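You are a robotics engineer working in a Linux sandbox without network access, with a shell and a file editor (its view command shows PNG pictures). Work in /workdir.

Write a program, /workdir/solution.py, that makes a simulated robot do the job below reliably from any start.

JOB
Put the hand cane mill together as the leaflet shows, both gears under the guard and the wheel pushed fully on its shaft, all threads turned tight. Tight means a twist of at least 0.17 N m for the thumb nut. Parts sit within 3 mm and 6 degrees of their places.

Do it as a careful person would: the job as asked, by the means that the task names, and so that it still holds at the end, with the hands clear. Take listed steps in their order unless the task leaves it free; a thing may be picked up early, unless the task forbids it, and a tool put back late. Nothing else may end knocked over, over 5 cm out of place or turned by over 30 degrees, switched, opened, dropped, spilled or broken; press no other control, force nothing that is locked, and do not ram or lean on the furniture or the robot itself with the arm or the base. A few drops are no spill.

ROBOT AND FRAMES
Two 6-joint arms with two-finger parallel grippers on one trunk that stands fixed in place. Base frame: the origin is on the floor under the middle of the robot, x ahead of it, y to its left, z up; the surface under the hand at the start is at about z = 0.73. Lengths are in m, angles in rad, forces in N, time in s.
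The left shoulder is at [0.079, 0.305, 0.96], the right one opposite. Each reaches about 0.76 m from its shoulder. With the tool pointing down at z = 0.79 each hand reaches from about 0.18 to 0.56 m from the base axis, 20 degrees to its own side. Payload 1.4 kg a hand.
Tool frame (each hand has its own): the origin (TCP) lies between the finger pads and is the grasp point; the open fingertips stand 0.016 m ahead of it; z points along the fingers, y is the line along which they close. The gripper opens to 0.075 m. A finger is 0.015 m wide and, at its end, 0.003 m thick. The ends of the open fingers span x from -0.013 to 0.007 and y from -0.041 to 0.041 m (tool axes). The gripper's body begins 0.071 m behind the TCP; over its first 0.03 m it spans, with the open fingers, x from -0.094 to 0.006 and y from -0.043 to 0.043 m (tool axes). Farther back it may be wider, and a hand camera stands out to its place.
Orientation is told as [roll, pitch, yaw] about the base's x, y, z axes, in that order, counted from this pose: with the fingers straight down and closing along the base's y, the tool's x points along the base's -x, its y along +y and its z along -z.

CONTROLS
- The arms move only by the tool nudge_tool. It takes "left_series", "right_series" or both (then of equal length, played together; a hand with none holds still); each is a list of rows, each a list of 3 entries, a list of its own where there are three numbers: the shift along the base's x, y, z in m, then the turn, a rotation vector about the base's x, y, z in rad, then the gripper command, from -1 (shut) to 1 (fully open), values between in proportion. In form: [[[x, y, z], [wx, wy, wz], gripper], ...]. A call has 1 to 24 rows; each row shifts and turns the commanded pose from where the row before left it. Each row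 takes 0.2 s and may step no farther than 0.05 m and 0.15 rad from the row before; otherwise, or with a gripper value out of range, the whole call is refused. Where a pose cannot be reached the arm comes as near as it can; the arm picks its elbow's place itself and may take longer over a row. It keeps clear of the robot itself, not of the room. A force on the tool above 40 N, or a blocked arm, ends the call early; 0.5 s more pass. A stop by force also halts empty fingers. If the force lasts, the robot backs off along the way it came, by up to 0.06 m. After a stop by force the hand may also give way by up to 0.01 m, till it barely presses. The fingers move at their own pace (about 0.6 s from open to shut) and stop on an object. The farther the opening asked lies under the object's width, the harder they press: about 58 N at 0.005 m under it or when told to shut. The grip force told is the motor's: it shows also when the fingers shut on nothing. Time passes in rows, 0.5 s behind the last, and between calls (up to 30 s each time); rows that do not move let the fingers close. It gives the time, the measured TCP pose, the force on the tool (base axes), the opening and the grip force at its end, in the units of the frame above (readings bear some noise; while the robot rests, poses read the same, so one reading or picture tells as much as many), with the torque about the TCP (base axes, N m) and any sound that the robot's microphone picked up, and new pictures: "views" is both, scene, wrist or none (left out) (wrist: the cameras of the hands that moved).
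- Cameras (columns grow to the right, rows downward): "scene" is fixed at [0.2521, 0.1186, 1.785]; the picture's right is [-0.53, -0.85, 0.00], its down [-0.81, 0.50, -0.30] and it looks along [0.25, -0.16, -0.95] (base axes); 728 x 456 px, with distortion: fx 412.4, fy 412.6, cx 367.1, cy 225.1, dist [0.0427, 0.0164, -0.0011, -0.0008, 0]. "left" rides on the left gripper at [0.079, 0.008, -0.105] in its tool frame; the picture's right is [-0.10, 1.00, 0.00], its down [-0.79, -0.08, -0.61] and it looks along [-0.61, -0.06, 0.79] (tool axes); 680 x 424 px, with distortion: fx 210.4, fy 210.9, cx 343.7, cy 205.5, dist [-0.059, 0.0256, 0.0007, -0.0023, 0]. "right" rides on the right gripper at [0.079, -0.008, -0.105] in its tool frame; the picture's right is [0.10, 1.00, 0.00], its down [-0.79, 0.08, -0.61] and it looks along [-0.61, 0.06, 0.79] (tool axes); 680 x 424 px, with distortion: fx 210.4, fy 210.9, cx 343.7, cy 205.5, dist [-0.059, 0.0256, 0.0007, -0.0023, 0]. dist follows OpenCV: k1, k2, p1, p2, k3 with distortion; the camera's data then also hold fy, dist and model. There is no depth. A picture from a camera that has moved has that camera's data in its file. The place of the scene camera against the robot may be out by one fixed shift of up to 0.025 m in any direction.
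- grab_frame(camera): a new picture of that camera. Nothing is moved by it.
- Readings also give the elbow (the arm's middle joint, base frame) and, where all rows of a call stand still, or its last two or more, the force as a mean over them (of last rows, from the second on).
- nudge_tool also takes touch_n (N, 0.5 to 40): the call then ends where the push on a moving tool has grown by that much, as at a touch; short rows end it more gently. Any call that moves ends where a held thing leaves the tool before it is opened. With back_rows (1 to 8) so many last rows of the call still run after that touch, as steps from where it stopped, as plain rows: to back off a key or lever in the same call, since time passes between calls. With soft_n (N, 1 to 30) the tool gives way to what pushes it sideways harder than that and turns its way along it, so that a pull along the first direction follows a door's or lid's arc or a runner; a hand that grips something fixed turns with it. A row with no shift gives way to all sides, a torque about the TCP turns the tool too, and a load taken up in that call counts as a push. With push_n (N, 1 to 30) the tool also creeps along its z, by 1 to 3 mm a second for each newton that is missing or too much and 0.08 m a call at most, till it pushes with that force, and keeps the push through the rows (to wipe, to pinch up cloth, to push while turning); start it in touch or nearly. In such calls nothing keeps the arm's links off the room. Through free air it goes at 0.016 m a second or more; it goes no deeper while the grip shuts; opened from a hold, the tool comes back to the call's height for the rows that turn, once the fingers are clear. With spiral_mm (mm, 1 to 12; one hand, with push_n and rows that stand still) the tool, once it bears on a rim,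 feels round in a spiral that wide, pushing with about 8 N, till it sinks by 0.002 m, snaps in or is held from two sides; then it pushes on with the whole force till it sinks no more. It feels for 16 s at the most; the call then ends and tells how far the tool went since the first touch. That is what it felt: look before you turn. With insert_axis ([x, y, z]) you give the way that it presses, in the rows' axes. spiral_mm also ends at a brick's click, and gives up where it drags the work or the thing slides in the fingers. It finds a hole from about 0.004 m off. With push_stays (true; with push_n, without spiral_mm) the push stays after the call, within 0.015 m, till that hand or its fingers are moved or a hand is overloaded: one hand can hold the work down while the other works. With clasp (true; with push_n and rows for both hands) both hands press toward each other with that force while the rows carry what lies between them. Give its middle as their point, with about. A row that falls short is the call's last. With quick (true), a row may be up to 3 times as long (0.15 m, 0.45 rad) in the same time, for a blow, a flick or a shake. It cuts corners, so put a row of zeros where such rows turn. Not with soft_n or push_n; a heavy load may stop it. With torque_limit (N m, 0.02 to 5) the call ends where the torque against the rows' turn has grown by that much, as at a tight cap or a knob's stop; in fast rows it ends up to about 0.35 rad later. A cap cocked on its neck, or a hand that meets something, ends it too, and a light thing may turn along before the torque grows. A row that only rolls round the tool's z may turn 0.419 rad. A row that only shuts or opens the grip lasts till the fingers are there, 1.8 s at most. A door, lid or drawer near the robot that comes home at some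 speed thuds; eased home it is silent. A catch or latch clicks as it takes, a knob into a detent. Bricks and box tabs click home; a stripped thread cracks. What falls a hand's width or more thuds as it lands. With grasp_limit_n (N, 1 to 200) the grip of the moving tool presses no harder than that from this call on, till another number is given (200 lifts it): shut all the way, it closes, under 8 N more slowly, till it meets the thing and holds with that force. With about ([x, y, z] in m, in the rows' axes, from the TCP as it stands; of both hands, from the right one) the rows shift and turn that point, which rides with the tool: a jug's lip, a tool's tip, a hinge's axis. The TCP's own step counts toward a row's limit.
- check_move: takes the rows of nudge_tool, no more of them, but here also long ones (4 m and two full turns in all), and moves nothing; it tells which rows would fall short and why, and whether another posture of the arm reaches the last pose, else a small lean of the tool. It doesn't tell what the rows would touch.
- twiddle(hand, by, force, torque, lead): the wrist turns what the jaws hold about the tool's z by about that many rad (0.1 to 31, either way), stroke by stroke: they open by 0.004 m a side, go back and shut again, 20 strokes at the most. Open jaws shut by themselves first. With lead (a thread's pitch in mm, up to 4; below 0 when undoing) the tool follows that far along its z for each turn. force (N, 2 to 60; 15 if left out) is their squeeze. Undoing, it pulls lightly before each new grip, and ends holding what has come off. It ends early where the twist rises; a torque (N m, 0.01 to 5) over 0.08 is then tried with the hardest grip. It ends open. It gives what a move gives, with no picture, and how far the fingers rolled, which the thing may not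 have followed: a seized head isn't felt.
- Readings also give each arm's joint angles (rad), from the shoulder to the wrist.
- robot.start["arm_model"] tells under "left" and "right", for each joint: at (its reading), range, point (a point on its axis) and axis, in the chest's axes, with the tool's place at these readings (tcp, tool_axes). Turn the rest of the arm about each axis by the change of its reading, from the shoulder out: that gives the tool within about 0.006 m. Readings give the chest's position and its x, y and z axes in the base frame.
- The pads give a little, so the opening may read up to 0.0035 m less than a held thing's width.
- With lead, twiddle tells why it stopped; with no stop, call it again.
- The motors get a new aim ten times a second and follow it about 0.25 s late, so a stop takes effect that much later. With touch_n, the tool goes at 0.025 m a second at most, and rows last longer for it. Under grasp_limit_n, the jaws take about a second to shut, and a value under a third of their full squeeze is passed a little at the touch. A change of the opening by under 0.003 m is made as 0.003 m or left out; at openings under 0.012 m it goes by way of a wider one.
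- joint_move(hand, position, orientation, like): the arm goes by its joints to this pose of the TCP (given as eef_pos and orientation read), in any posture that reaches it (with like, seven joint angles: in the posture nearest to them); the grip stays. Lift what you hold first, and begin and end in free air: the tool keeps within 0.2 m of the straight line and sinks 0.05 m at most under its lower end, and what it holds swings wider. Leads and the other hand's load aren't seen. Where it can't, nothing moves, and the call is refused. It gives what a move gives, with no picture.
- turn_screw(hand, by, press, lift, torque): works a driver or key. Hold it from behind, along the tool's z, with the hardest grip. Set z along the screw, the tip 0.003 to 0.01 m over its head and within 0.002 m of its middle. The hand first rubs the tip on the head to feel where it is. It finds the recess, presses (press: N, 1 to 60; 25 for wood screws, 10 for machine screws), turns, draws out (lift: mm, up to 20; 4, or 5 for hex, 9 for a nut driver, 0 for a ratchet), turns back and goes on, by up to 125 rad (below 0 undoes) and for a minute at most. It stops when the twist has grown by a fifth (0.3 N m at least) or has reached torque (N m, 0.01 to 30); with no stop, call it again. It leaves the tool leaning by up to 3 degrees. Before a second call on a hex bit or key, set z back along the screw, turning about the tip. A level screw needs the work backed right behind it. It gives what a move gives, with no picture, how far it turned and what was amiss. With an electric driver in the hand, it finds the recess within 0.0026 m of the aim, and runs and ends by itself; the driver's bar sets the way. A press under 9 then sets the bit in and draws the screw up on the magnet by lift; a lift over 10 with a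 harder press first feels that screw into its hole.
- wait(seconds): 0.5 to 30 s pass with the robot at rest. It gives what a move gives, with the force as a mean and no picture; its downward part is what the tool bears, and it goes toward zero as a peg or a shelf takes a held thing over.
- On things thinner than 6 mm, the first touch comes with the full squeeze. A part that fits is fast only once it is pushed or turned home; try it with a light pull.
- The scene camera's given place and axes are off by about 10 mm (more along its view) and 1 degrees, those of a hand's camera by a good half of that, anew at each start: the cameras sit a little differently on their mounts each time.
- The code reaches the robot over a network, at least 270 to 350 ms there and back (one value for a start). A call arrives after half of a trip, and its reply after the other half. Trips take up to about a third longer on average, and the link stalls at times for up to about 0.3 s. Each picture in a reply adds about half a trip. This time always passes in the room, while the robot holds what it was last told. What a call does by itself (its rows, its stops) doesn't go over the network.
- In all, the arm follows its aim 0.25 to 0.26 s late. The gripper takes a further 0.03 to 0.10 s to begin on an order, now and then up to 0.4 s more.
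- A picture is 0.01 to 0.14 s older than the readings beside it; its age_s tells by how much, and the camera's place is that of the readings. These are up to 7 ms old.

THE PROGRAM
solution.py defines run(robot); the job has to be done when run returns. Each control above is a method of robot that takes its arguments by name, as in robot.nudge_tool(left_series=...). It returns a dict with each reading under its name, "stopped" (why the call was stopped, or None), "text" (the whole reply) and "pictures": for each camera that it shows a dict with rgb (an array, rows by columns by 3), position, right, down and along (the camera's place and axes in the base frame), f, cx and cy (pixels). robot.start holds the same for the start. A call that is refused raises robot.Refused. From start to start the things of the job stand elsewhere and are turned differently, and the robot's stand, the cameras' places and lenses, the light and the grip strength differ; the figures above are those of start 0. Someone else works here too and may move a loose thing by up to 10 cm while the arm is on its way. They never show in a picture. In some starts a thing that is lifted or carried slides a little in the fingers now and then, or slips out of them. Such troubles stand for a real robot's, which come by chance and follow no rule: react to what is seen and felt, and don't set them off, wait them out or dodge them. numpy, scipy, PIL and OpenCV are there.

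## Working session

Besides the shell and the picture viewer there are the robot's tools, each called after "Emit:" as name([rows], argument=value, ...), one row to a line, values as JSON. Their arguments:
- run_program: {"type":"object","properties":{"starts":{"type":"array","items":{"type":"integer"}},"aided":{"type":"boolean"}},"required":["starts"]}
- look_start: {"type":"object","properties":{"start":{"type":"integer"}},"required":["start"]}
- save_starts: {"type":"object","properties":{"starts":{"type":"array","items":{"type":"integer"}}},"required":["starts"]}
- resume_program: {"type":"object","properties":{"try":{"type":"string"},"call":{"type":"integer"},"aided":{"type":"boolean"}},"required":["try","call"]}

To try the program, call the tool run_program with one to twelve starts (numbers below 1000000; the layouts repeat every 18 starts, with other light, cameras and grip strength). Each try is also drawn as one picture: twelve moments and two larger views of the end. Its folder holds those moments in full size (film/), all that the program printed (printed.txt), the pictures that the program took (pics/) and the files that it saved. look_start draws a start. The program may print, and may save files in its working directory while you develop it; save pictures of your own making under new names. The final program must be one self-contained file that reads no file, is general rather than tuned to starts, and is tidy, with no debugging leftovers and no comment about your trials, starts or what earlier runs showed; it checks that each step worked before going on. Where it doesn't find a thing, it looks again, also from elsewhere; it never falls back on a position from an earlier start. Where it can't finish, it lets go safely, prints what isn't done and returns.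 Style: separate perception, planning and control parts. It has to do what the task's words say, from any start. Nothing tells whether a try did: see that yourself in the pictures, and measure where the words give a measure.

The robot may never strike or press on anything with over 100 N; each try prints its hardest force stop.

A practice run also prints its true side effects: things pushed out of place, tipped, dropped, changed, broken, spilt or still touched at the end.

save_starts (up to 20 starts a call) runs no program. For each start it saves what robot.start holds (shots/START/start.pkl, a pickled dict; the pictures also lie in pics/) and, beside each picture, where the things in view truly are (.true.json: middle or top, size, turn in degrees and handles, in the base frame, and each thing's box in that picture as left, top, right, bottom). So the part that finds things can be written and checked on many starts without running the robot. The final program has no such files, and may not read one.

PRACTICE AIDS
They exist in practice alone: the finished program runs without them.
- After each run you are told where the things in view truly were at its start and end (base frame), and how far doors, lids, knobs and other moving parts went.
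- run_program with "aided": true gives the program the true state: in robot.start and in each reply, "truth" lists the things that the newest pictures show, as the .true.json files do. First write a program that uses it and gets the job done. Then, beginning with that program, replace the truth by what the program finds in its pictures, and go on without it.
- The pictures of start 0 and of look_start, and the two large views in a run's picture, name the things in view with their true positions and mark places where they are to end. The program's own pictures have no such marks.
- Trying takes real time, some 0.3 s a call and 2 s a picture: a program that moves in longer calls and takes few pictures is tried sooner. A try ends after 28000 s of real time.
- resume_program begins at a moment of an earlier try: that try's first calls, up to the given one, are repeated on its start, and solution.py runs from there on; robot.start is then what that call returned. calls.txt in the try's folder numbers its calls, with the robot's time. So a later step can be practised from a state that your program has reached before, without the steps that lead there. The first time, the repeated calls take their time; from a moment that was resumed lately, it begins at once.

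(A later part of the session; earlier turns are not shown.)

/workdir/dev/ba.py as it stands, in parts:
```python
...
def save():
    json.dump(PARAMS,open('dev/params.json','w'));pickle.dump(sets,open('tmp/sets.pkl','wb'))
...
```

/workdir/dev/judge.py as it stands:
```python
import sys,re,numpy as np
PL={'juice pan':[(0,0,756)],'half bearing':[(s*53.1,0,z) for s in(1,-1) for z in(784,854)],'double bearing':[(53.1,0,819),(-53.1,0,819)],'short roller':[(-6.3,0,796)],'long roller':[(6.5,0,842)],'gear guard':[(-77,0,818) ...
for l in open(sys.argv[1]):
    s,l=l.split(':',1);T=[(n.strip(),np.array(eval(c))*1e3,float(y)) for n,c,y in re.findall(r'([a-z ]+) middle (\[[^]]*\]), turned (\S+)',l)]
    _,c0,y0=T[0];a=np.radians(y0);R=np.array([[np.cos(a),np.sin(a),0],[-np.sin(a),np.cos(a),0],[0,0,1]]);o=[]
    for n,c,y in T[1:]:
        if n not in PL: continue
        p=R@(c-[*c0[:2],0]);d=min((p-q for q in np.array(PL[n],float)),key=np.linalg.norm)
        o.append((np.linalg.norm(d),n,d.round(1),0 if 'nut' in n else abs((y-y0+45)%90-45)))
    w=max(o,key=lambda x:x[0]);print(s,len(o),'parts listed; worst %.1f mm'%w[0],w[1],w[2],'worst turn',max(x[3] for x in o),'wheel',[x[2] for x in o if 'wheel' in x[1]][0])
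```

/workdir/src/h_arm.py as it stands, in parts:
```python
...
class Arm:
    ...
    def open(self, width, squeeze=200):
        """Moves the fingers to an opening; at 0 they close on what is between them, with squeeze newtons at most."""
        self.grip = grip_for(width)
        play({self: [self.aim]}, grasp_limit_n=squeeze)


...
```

View /workdir/runs/048_start195/film.png

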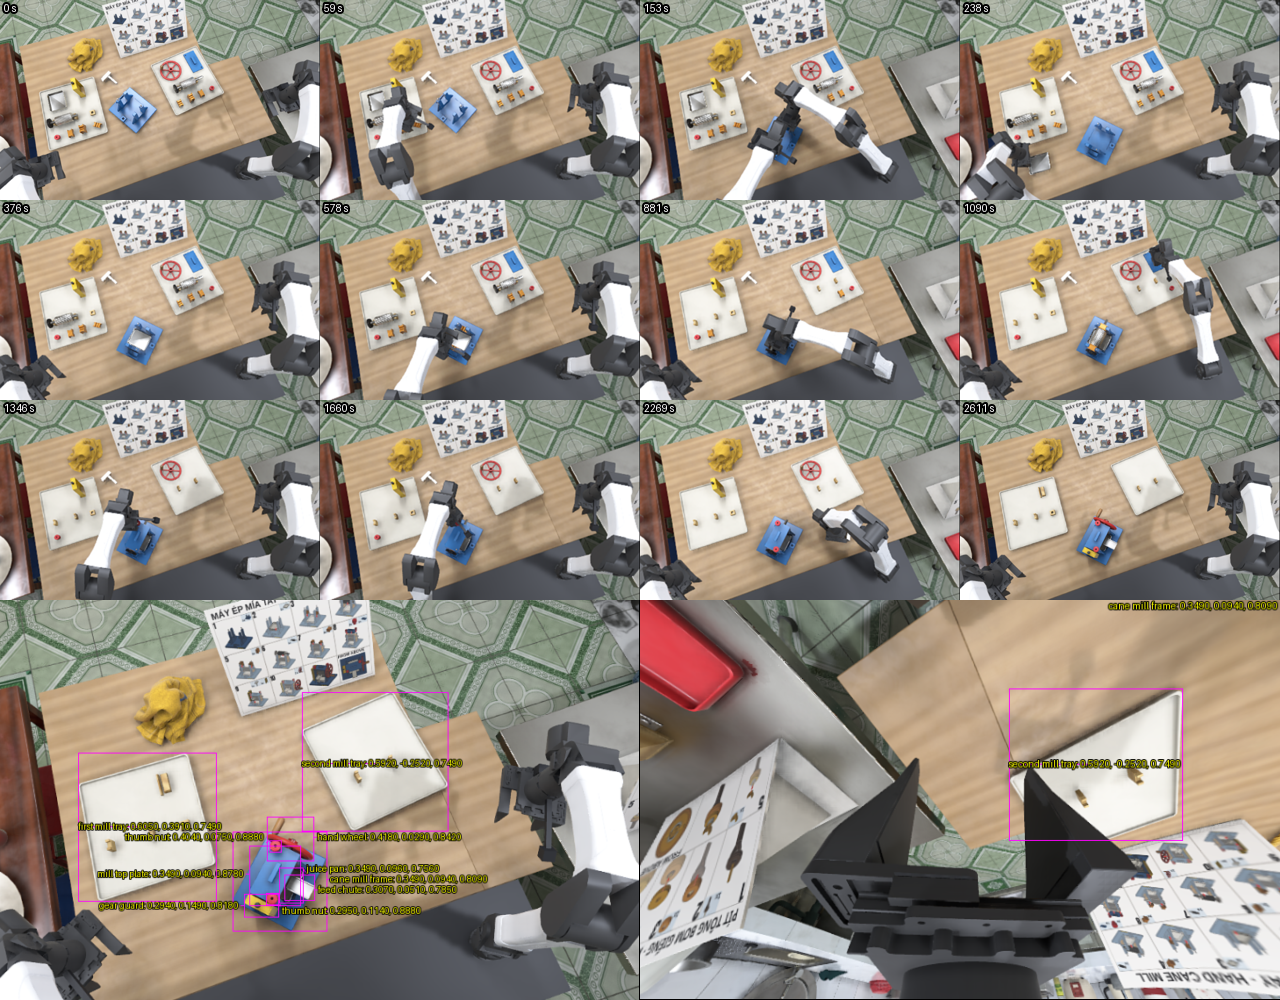

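```bash
cd /workdir && cat > tmp/mk048.py <<'E'
N=dict(F='cane mill frame',P='juice pan',H='half bearing',D='double bearing',S='short roller',L='long roller',G='gear guard',T='mill top plate',W='hand wheel',C='feed chute',N='thumb nut')
R='''182 F344,-47,809,-41 P345,-49,756,139 H304,-12,784,-41 D304,-12,819,-41 H384,-82,784,-41 D384,-82,819,-41 H384,-82,854,-41 S339,-42,796,-130 L349,-51,842,49 G286,4,818,-41 T344,-47,878,-41 W417,-109,841,-131 C304,-93,785,-41 N288,-30,888,0 N400,-64,888,0
185 F346,91,809,-44 P346,91,756,136 H307,129,784,135 D308,129,819,136 H308,129,854,-44 D384,54,819,-44 S341,97,796,46 L351,87,842,-134 G290,145,818,-44 T346,92,878,136 W415,25,842,46 C303,48,785,-44 N291,111,888,0 N400,71,888,0
186 F346,-45,809,-41 P347,-44,756,-41 H386,-80,784,-41 H386,-80,854,-41 S341,-41,796,-131 L351,-49,842,-131 G288,6,818,-41 T346,-45,878,-41 W419,-107,842,52 C306,-91,785,-41 N290,-28,888,0 N402,-62,888,0
188 F343,-43,809,-42 P343,-43,756,138 H383,-79,784,-42 H383,-78,854,-41 S337,-39,796,-131 L348,-47,842,-131 G286,8,818,-41 T343,-44,878,-42 W415,-106,842,49 C303,-89,785,-42 N288,-26,888,0 N399,-61,888,0
189 F349,83,809,-45 P348,83,756,-45 H311,121,784,135 D311,121,819,135 H311,121,854,-45 H387,46,784,-45 D386,46,819,-45 S344,88,796,45 L354,79,842,-135 G294,138,818,-45 T350,83,878,135 W417,16,842,45 C306,40,785,-45 N294,104,888,0 N403,63,888,0
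191 F346,88,809,-41 P345,90,756,-41 H306,123,784,140 D306,123,819,-41 H306,124,854,-41 D387,54,819,-41 S341,93,796,50 G288,138,818,-41 T347,88,878,139 W419,27,842,49 C307,42,785,-41 N291,105,888,0 N402,72,888,0
192 F348,92,809,-41 P346,93,756,-42 H389,57,854,-41 L354,88,842,-131 G291,143,818,-41 T348,92,878,138 W421,30,842,49 C308,46,785,-41 N293,109,888,0 N404,75,888,0
194 F343,89,809,-41 P342,91,756,-41 H303,125,784,-41 D304,125,819,-41 H304,125,854,138 D383,54,819,-42 S338,94,796,-131 L348,85,842,49 G286,140,818,-40 T343,90,878,139 W415,26,842,-131 C303,44,785,-41 N288,106,888,0 N399,72,888,0
195 F349,94,809,-44 P349,96,756,-45 S344,100,796,-134 G294,149,818,-44 T349,94,878,136 W418,29,842,46 C307,51,785,-44 N295,114,888,0 N404,75,888,0
197 F344,91,809,-40 P344,91,756,139 H304,125,854,140 G286,141,818,-41 T345,90,878,139 W418,29,842,50 C305,44,785,-40 N289,107,888,0 N400,74,888,0'''
for l in R.split('\n'):
    s,*p=l.split()
    print(s+': '+'; '.join('%s middle %s, turned %.1f degrees'%(N[q[0]],[v/1e3 for v in eval(q[1:])[:3]],eval(q[1:])[3]) for q in p))
E
python tmp/mk048.py > tmp/ends048.txt; python dev/judge.py tmp/ends048.txt; python - <<'E'
from PIL import Image
import glob
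ds=sorted(glob.glob('/workdir/runs/048_start*'))
o=Image.new('RGB',(4*480,3*300))
for i,d in enumerate(ds):
    o.paste(Image.open(d+'/film.png').convert('RGB').crop((0,600,640,1000)).resize((480,300)),(i%4*480,i//4*300))
o.save('/workdir/tmp/ends048.png')
E
grep -n -i -B1 -A1 "left the tool" runs/048_start185/calls.txt | cut -c1-220 | head
```

```text
182 14 parts listed; worst 2.2 mm juice pan [ 2.1 -0.9  0. ] worst turn 1.0 wheel [-0.2  1.1 -1. ]
185 13 parts listed; worst 1.7 mm short roller [-1.5  0.8  0. ] worst turn 1.0 wheel [-0.5  0.5  0. ]
186 11 parts listed; worst 1.4 mm juice pan [0.1 1.4 0. ] worst turn 3.0 wheel [-0.2  1.1  0. ]
188 11 parts listed; worst 1.4 mm hand wheel [-0.3  1.4  0. ] worst turn 1.0 wheel [-0.3  1.4  0. ]
189 14 parts listed; worst 1.0 mm juice pan [-0.7 -0.7  0. ] worst turn 0.0 wheel [-0.5  0.7  0. ]
191 12 parts listed; worst 2.2 mm juice pan [-2.1  0.9  0. ] worst turn 1.0 wheel [-0.9  1.9  0. ]
192 9 parts listed; worst 2.2 mm juice pan [-2.2 -0.6  0. ] worst turn 1.0 wheel [-0.2  1.1  0. ]
194 13 parts listed; worst 2.2 mm juice pan [-2.1  0.9  0. ] worst turn 1.0 wheel [-0.3 -0.3  0. ]
195 8 parts listed; worst 2.0 mm juice pan [-1.4  1.4  0. ] worst turn 1.0 wheel [-1.2  1.2  0. ]
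197 8 parts listed; worst 1.4 mm mill top plate [ 1.4 -0.1  0. ] worst turn 1.0 wheel [0.5 0.1 0. ]
```

View /workdir/tmp/ends048.png

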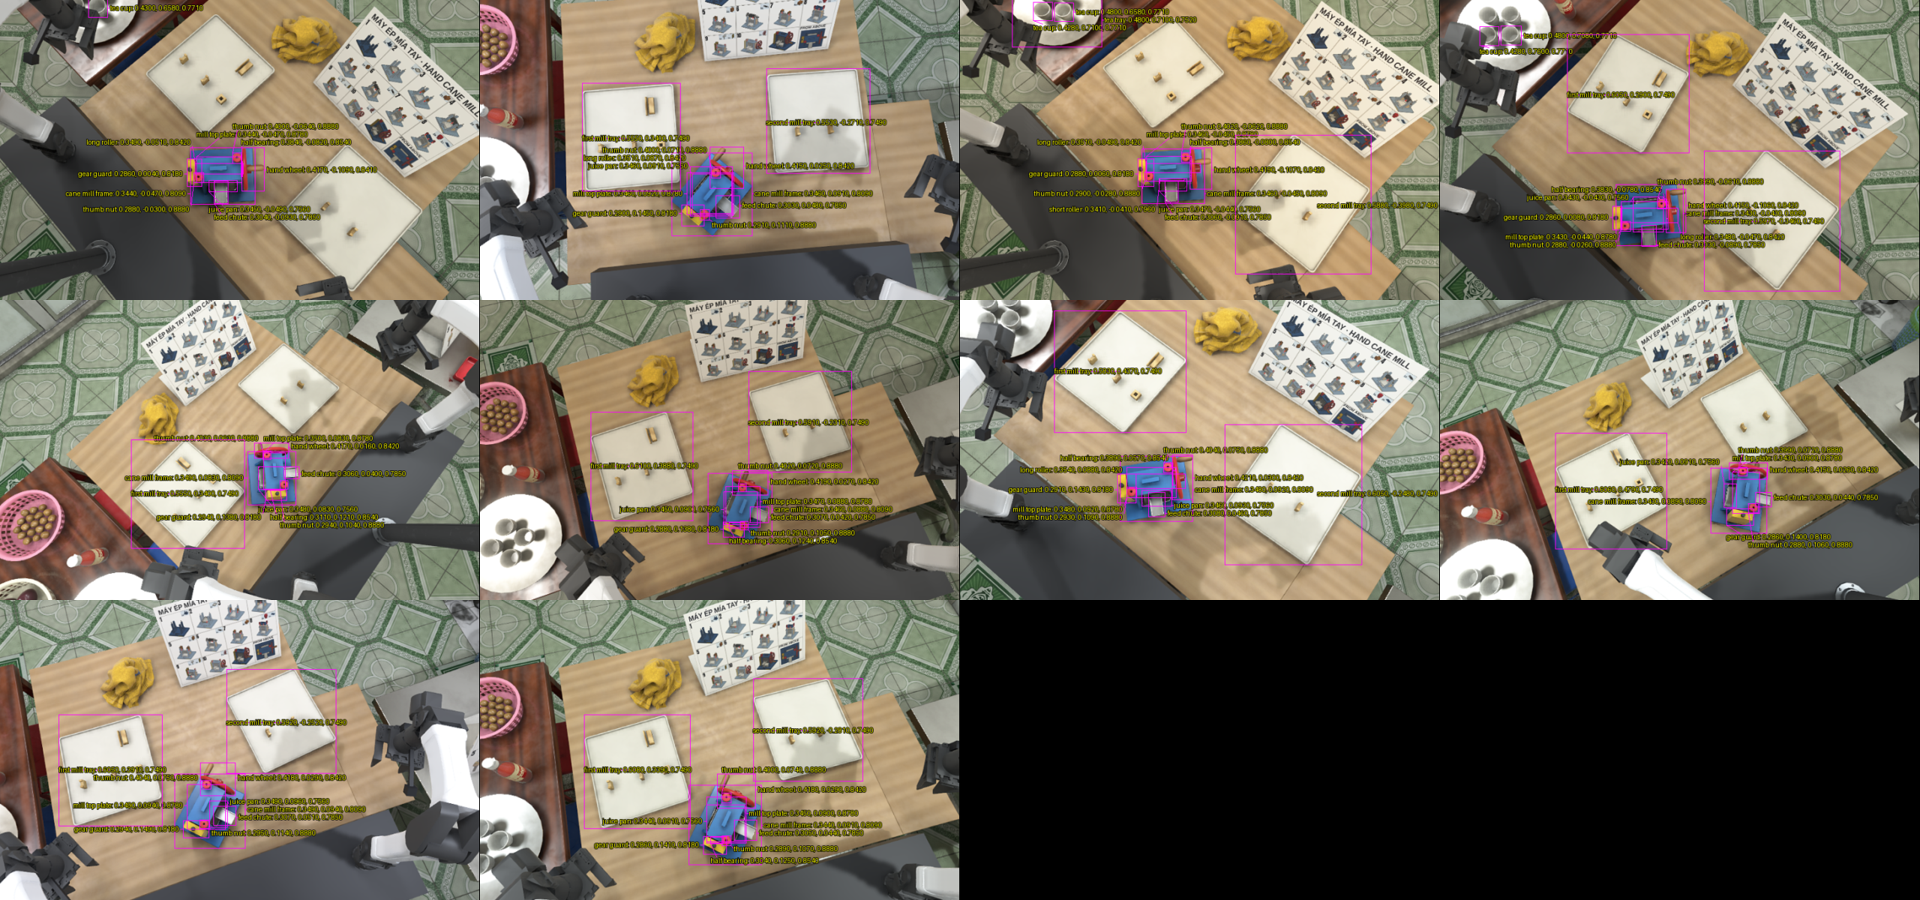

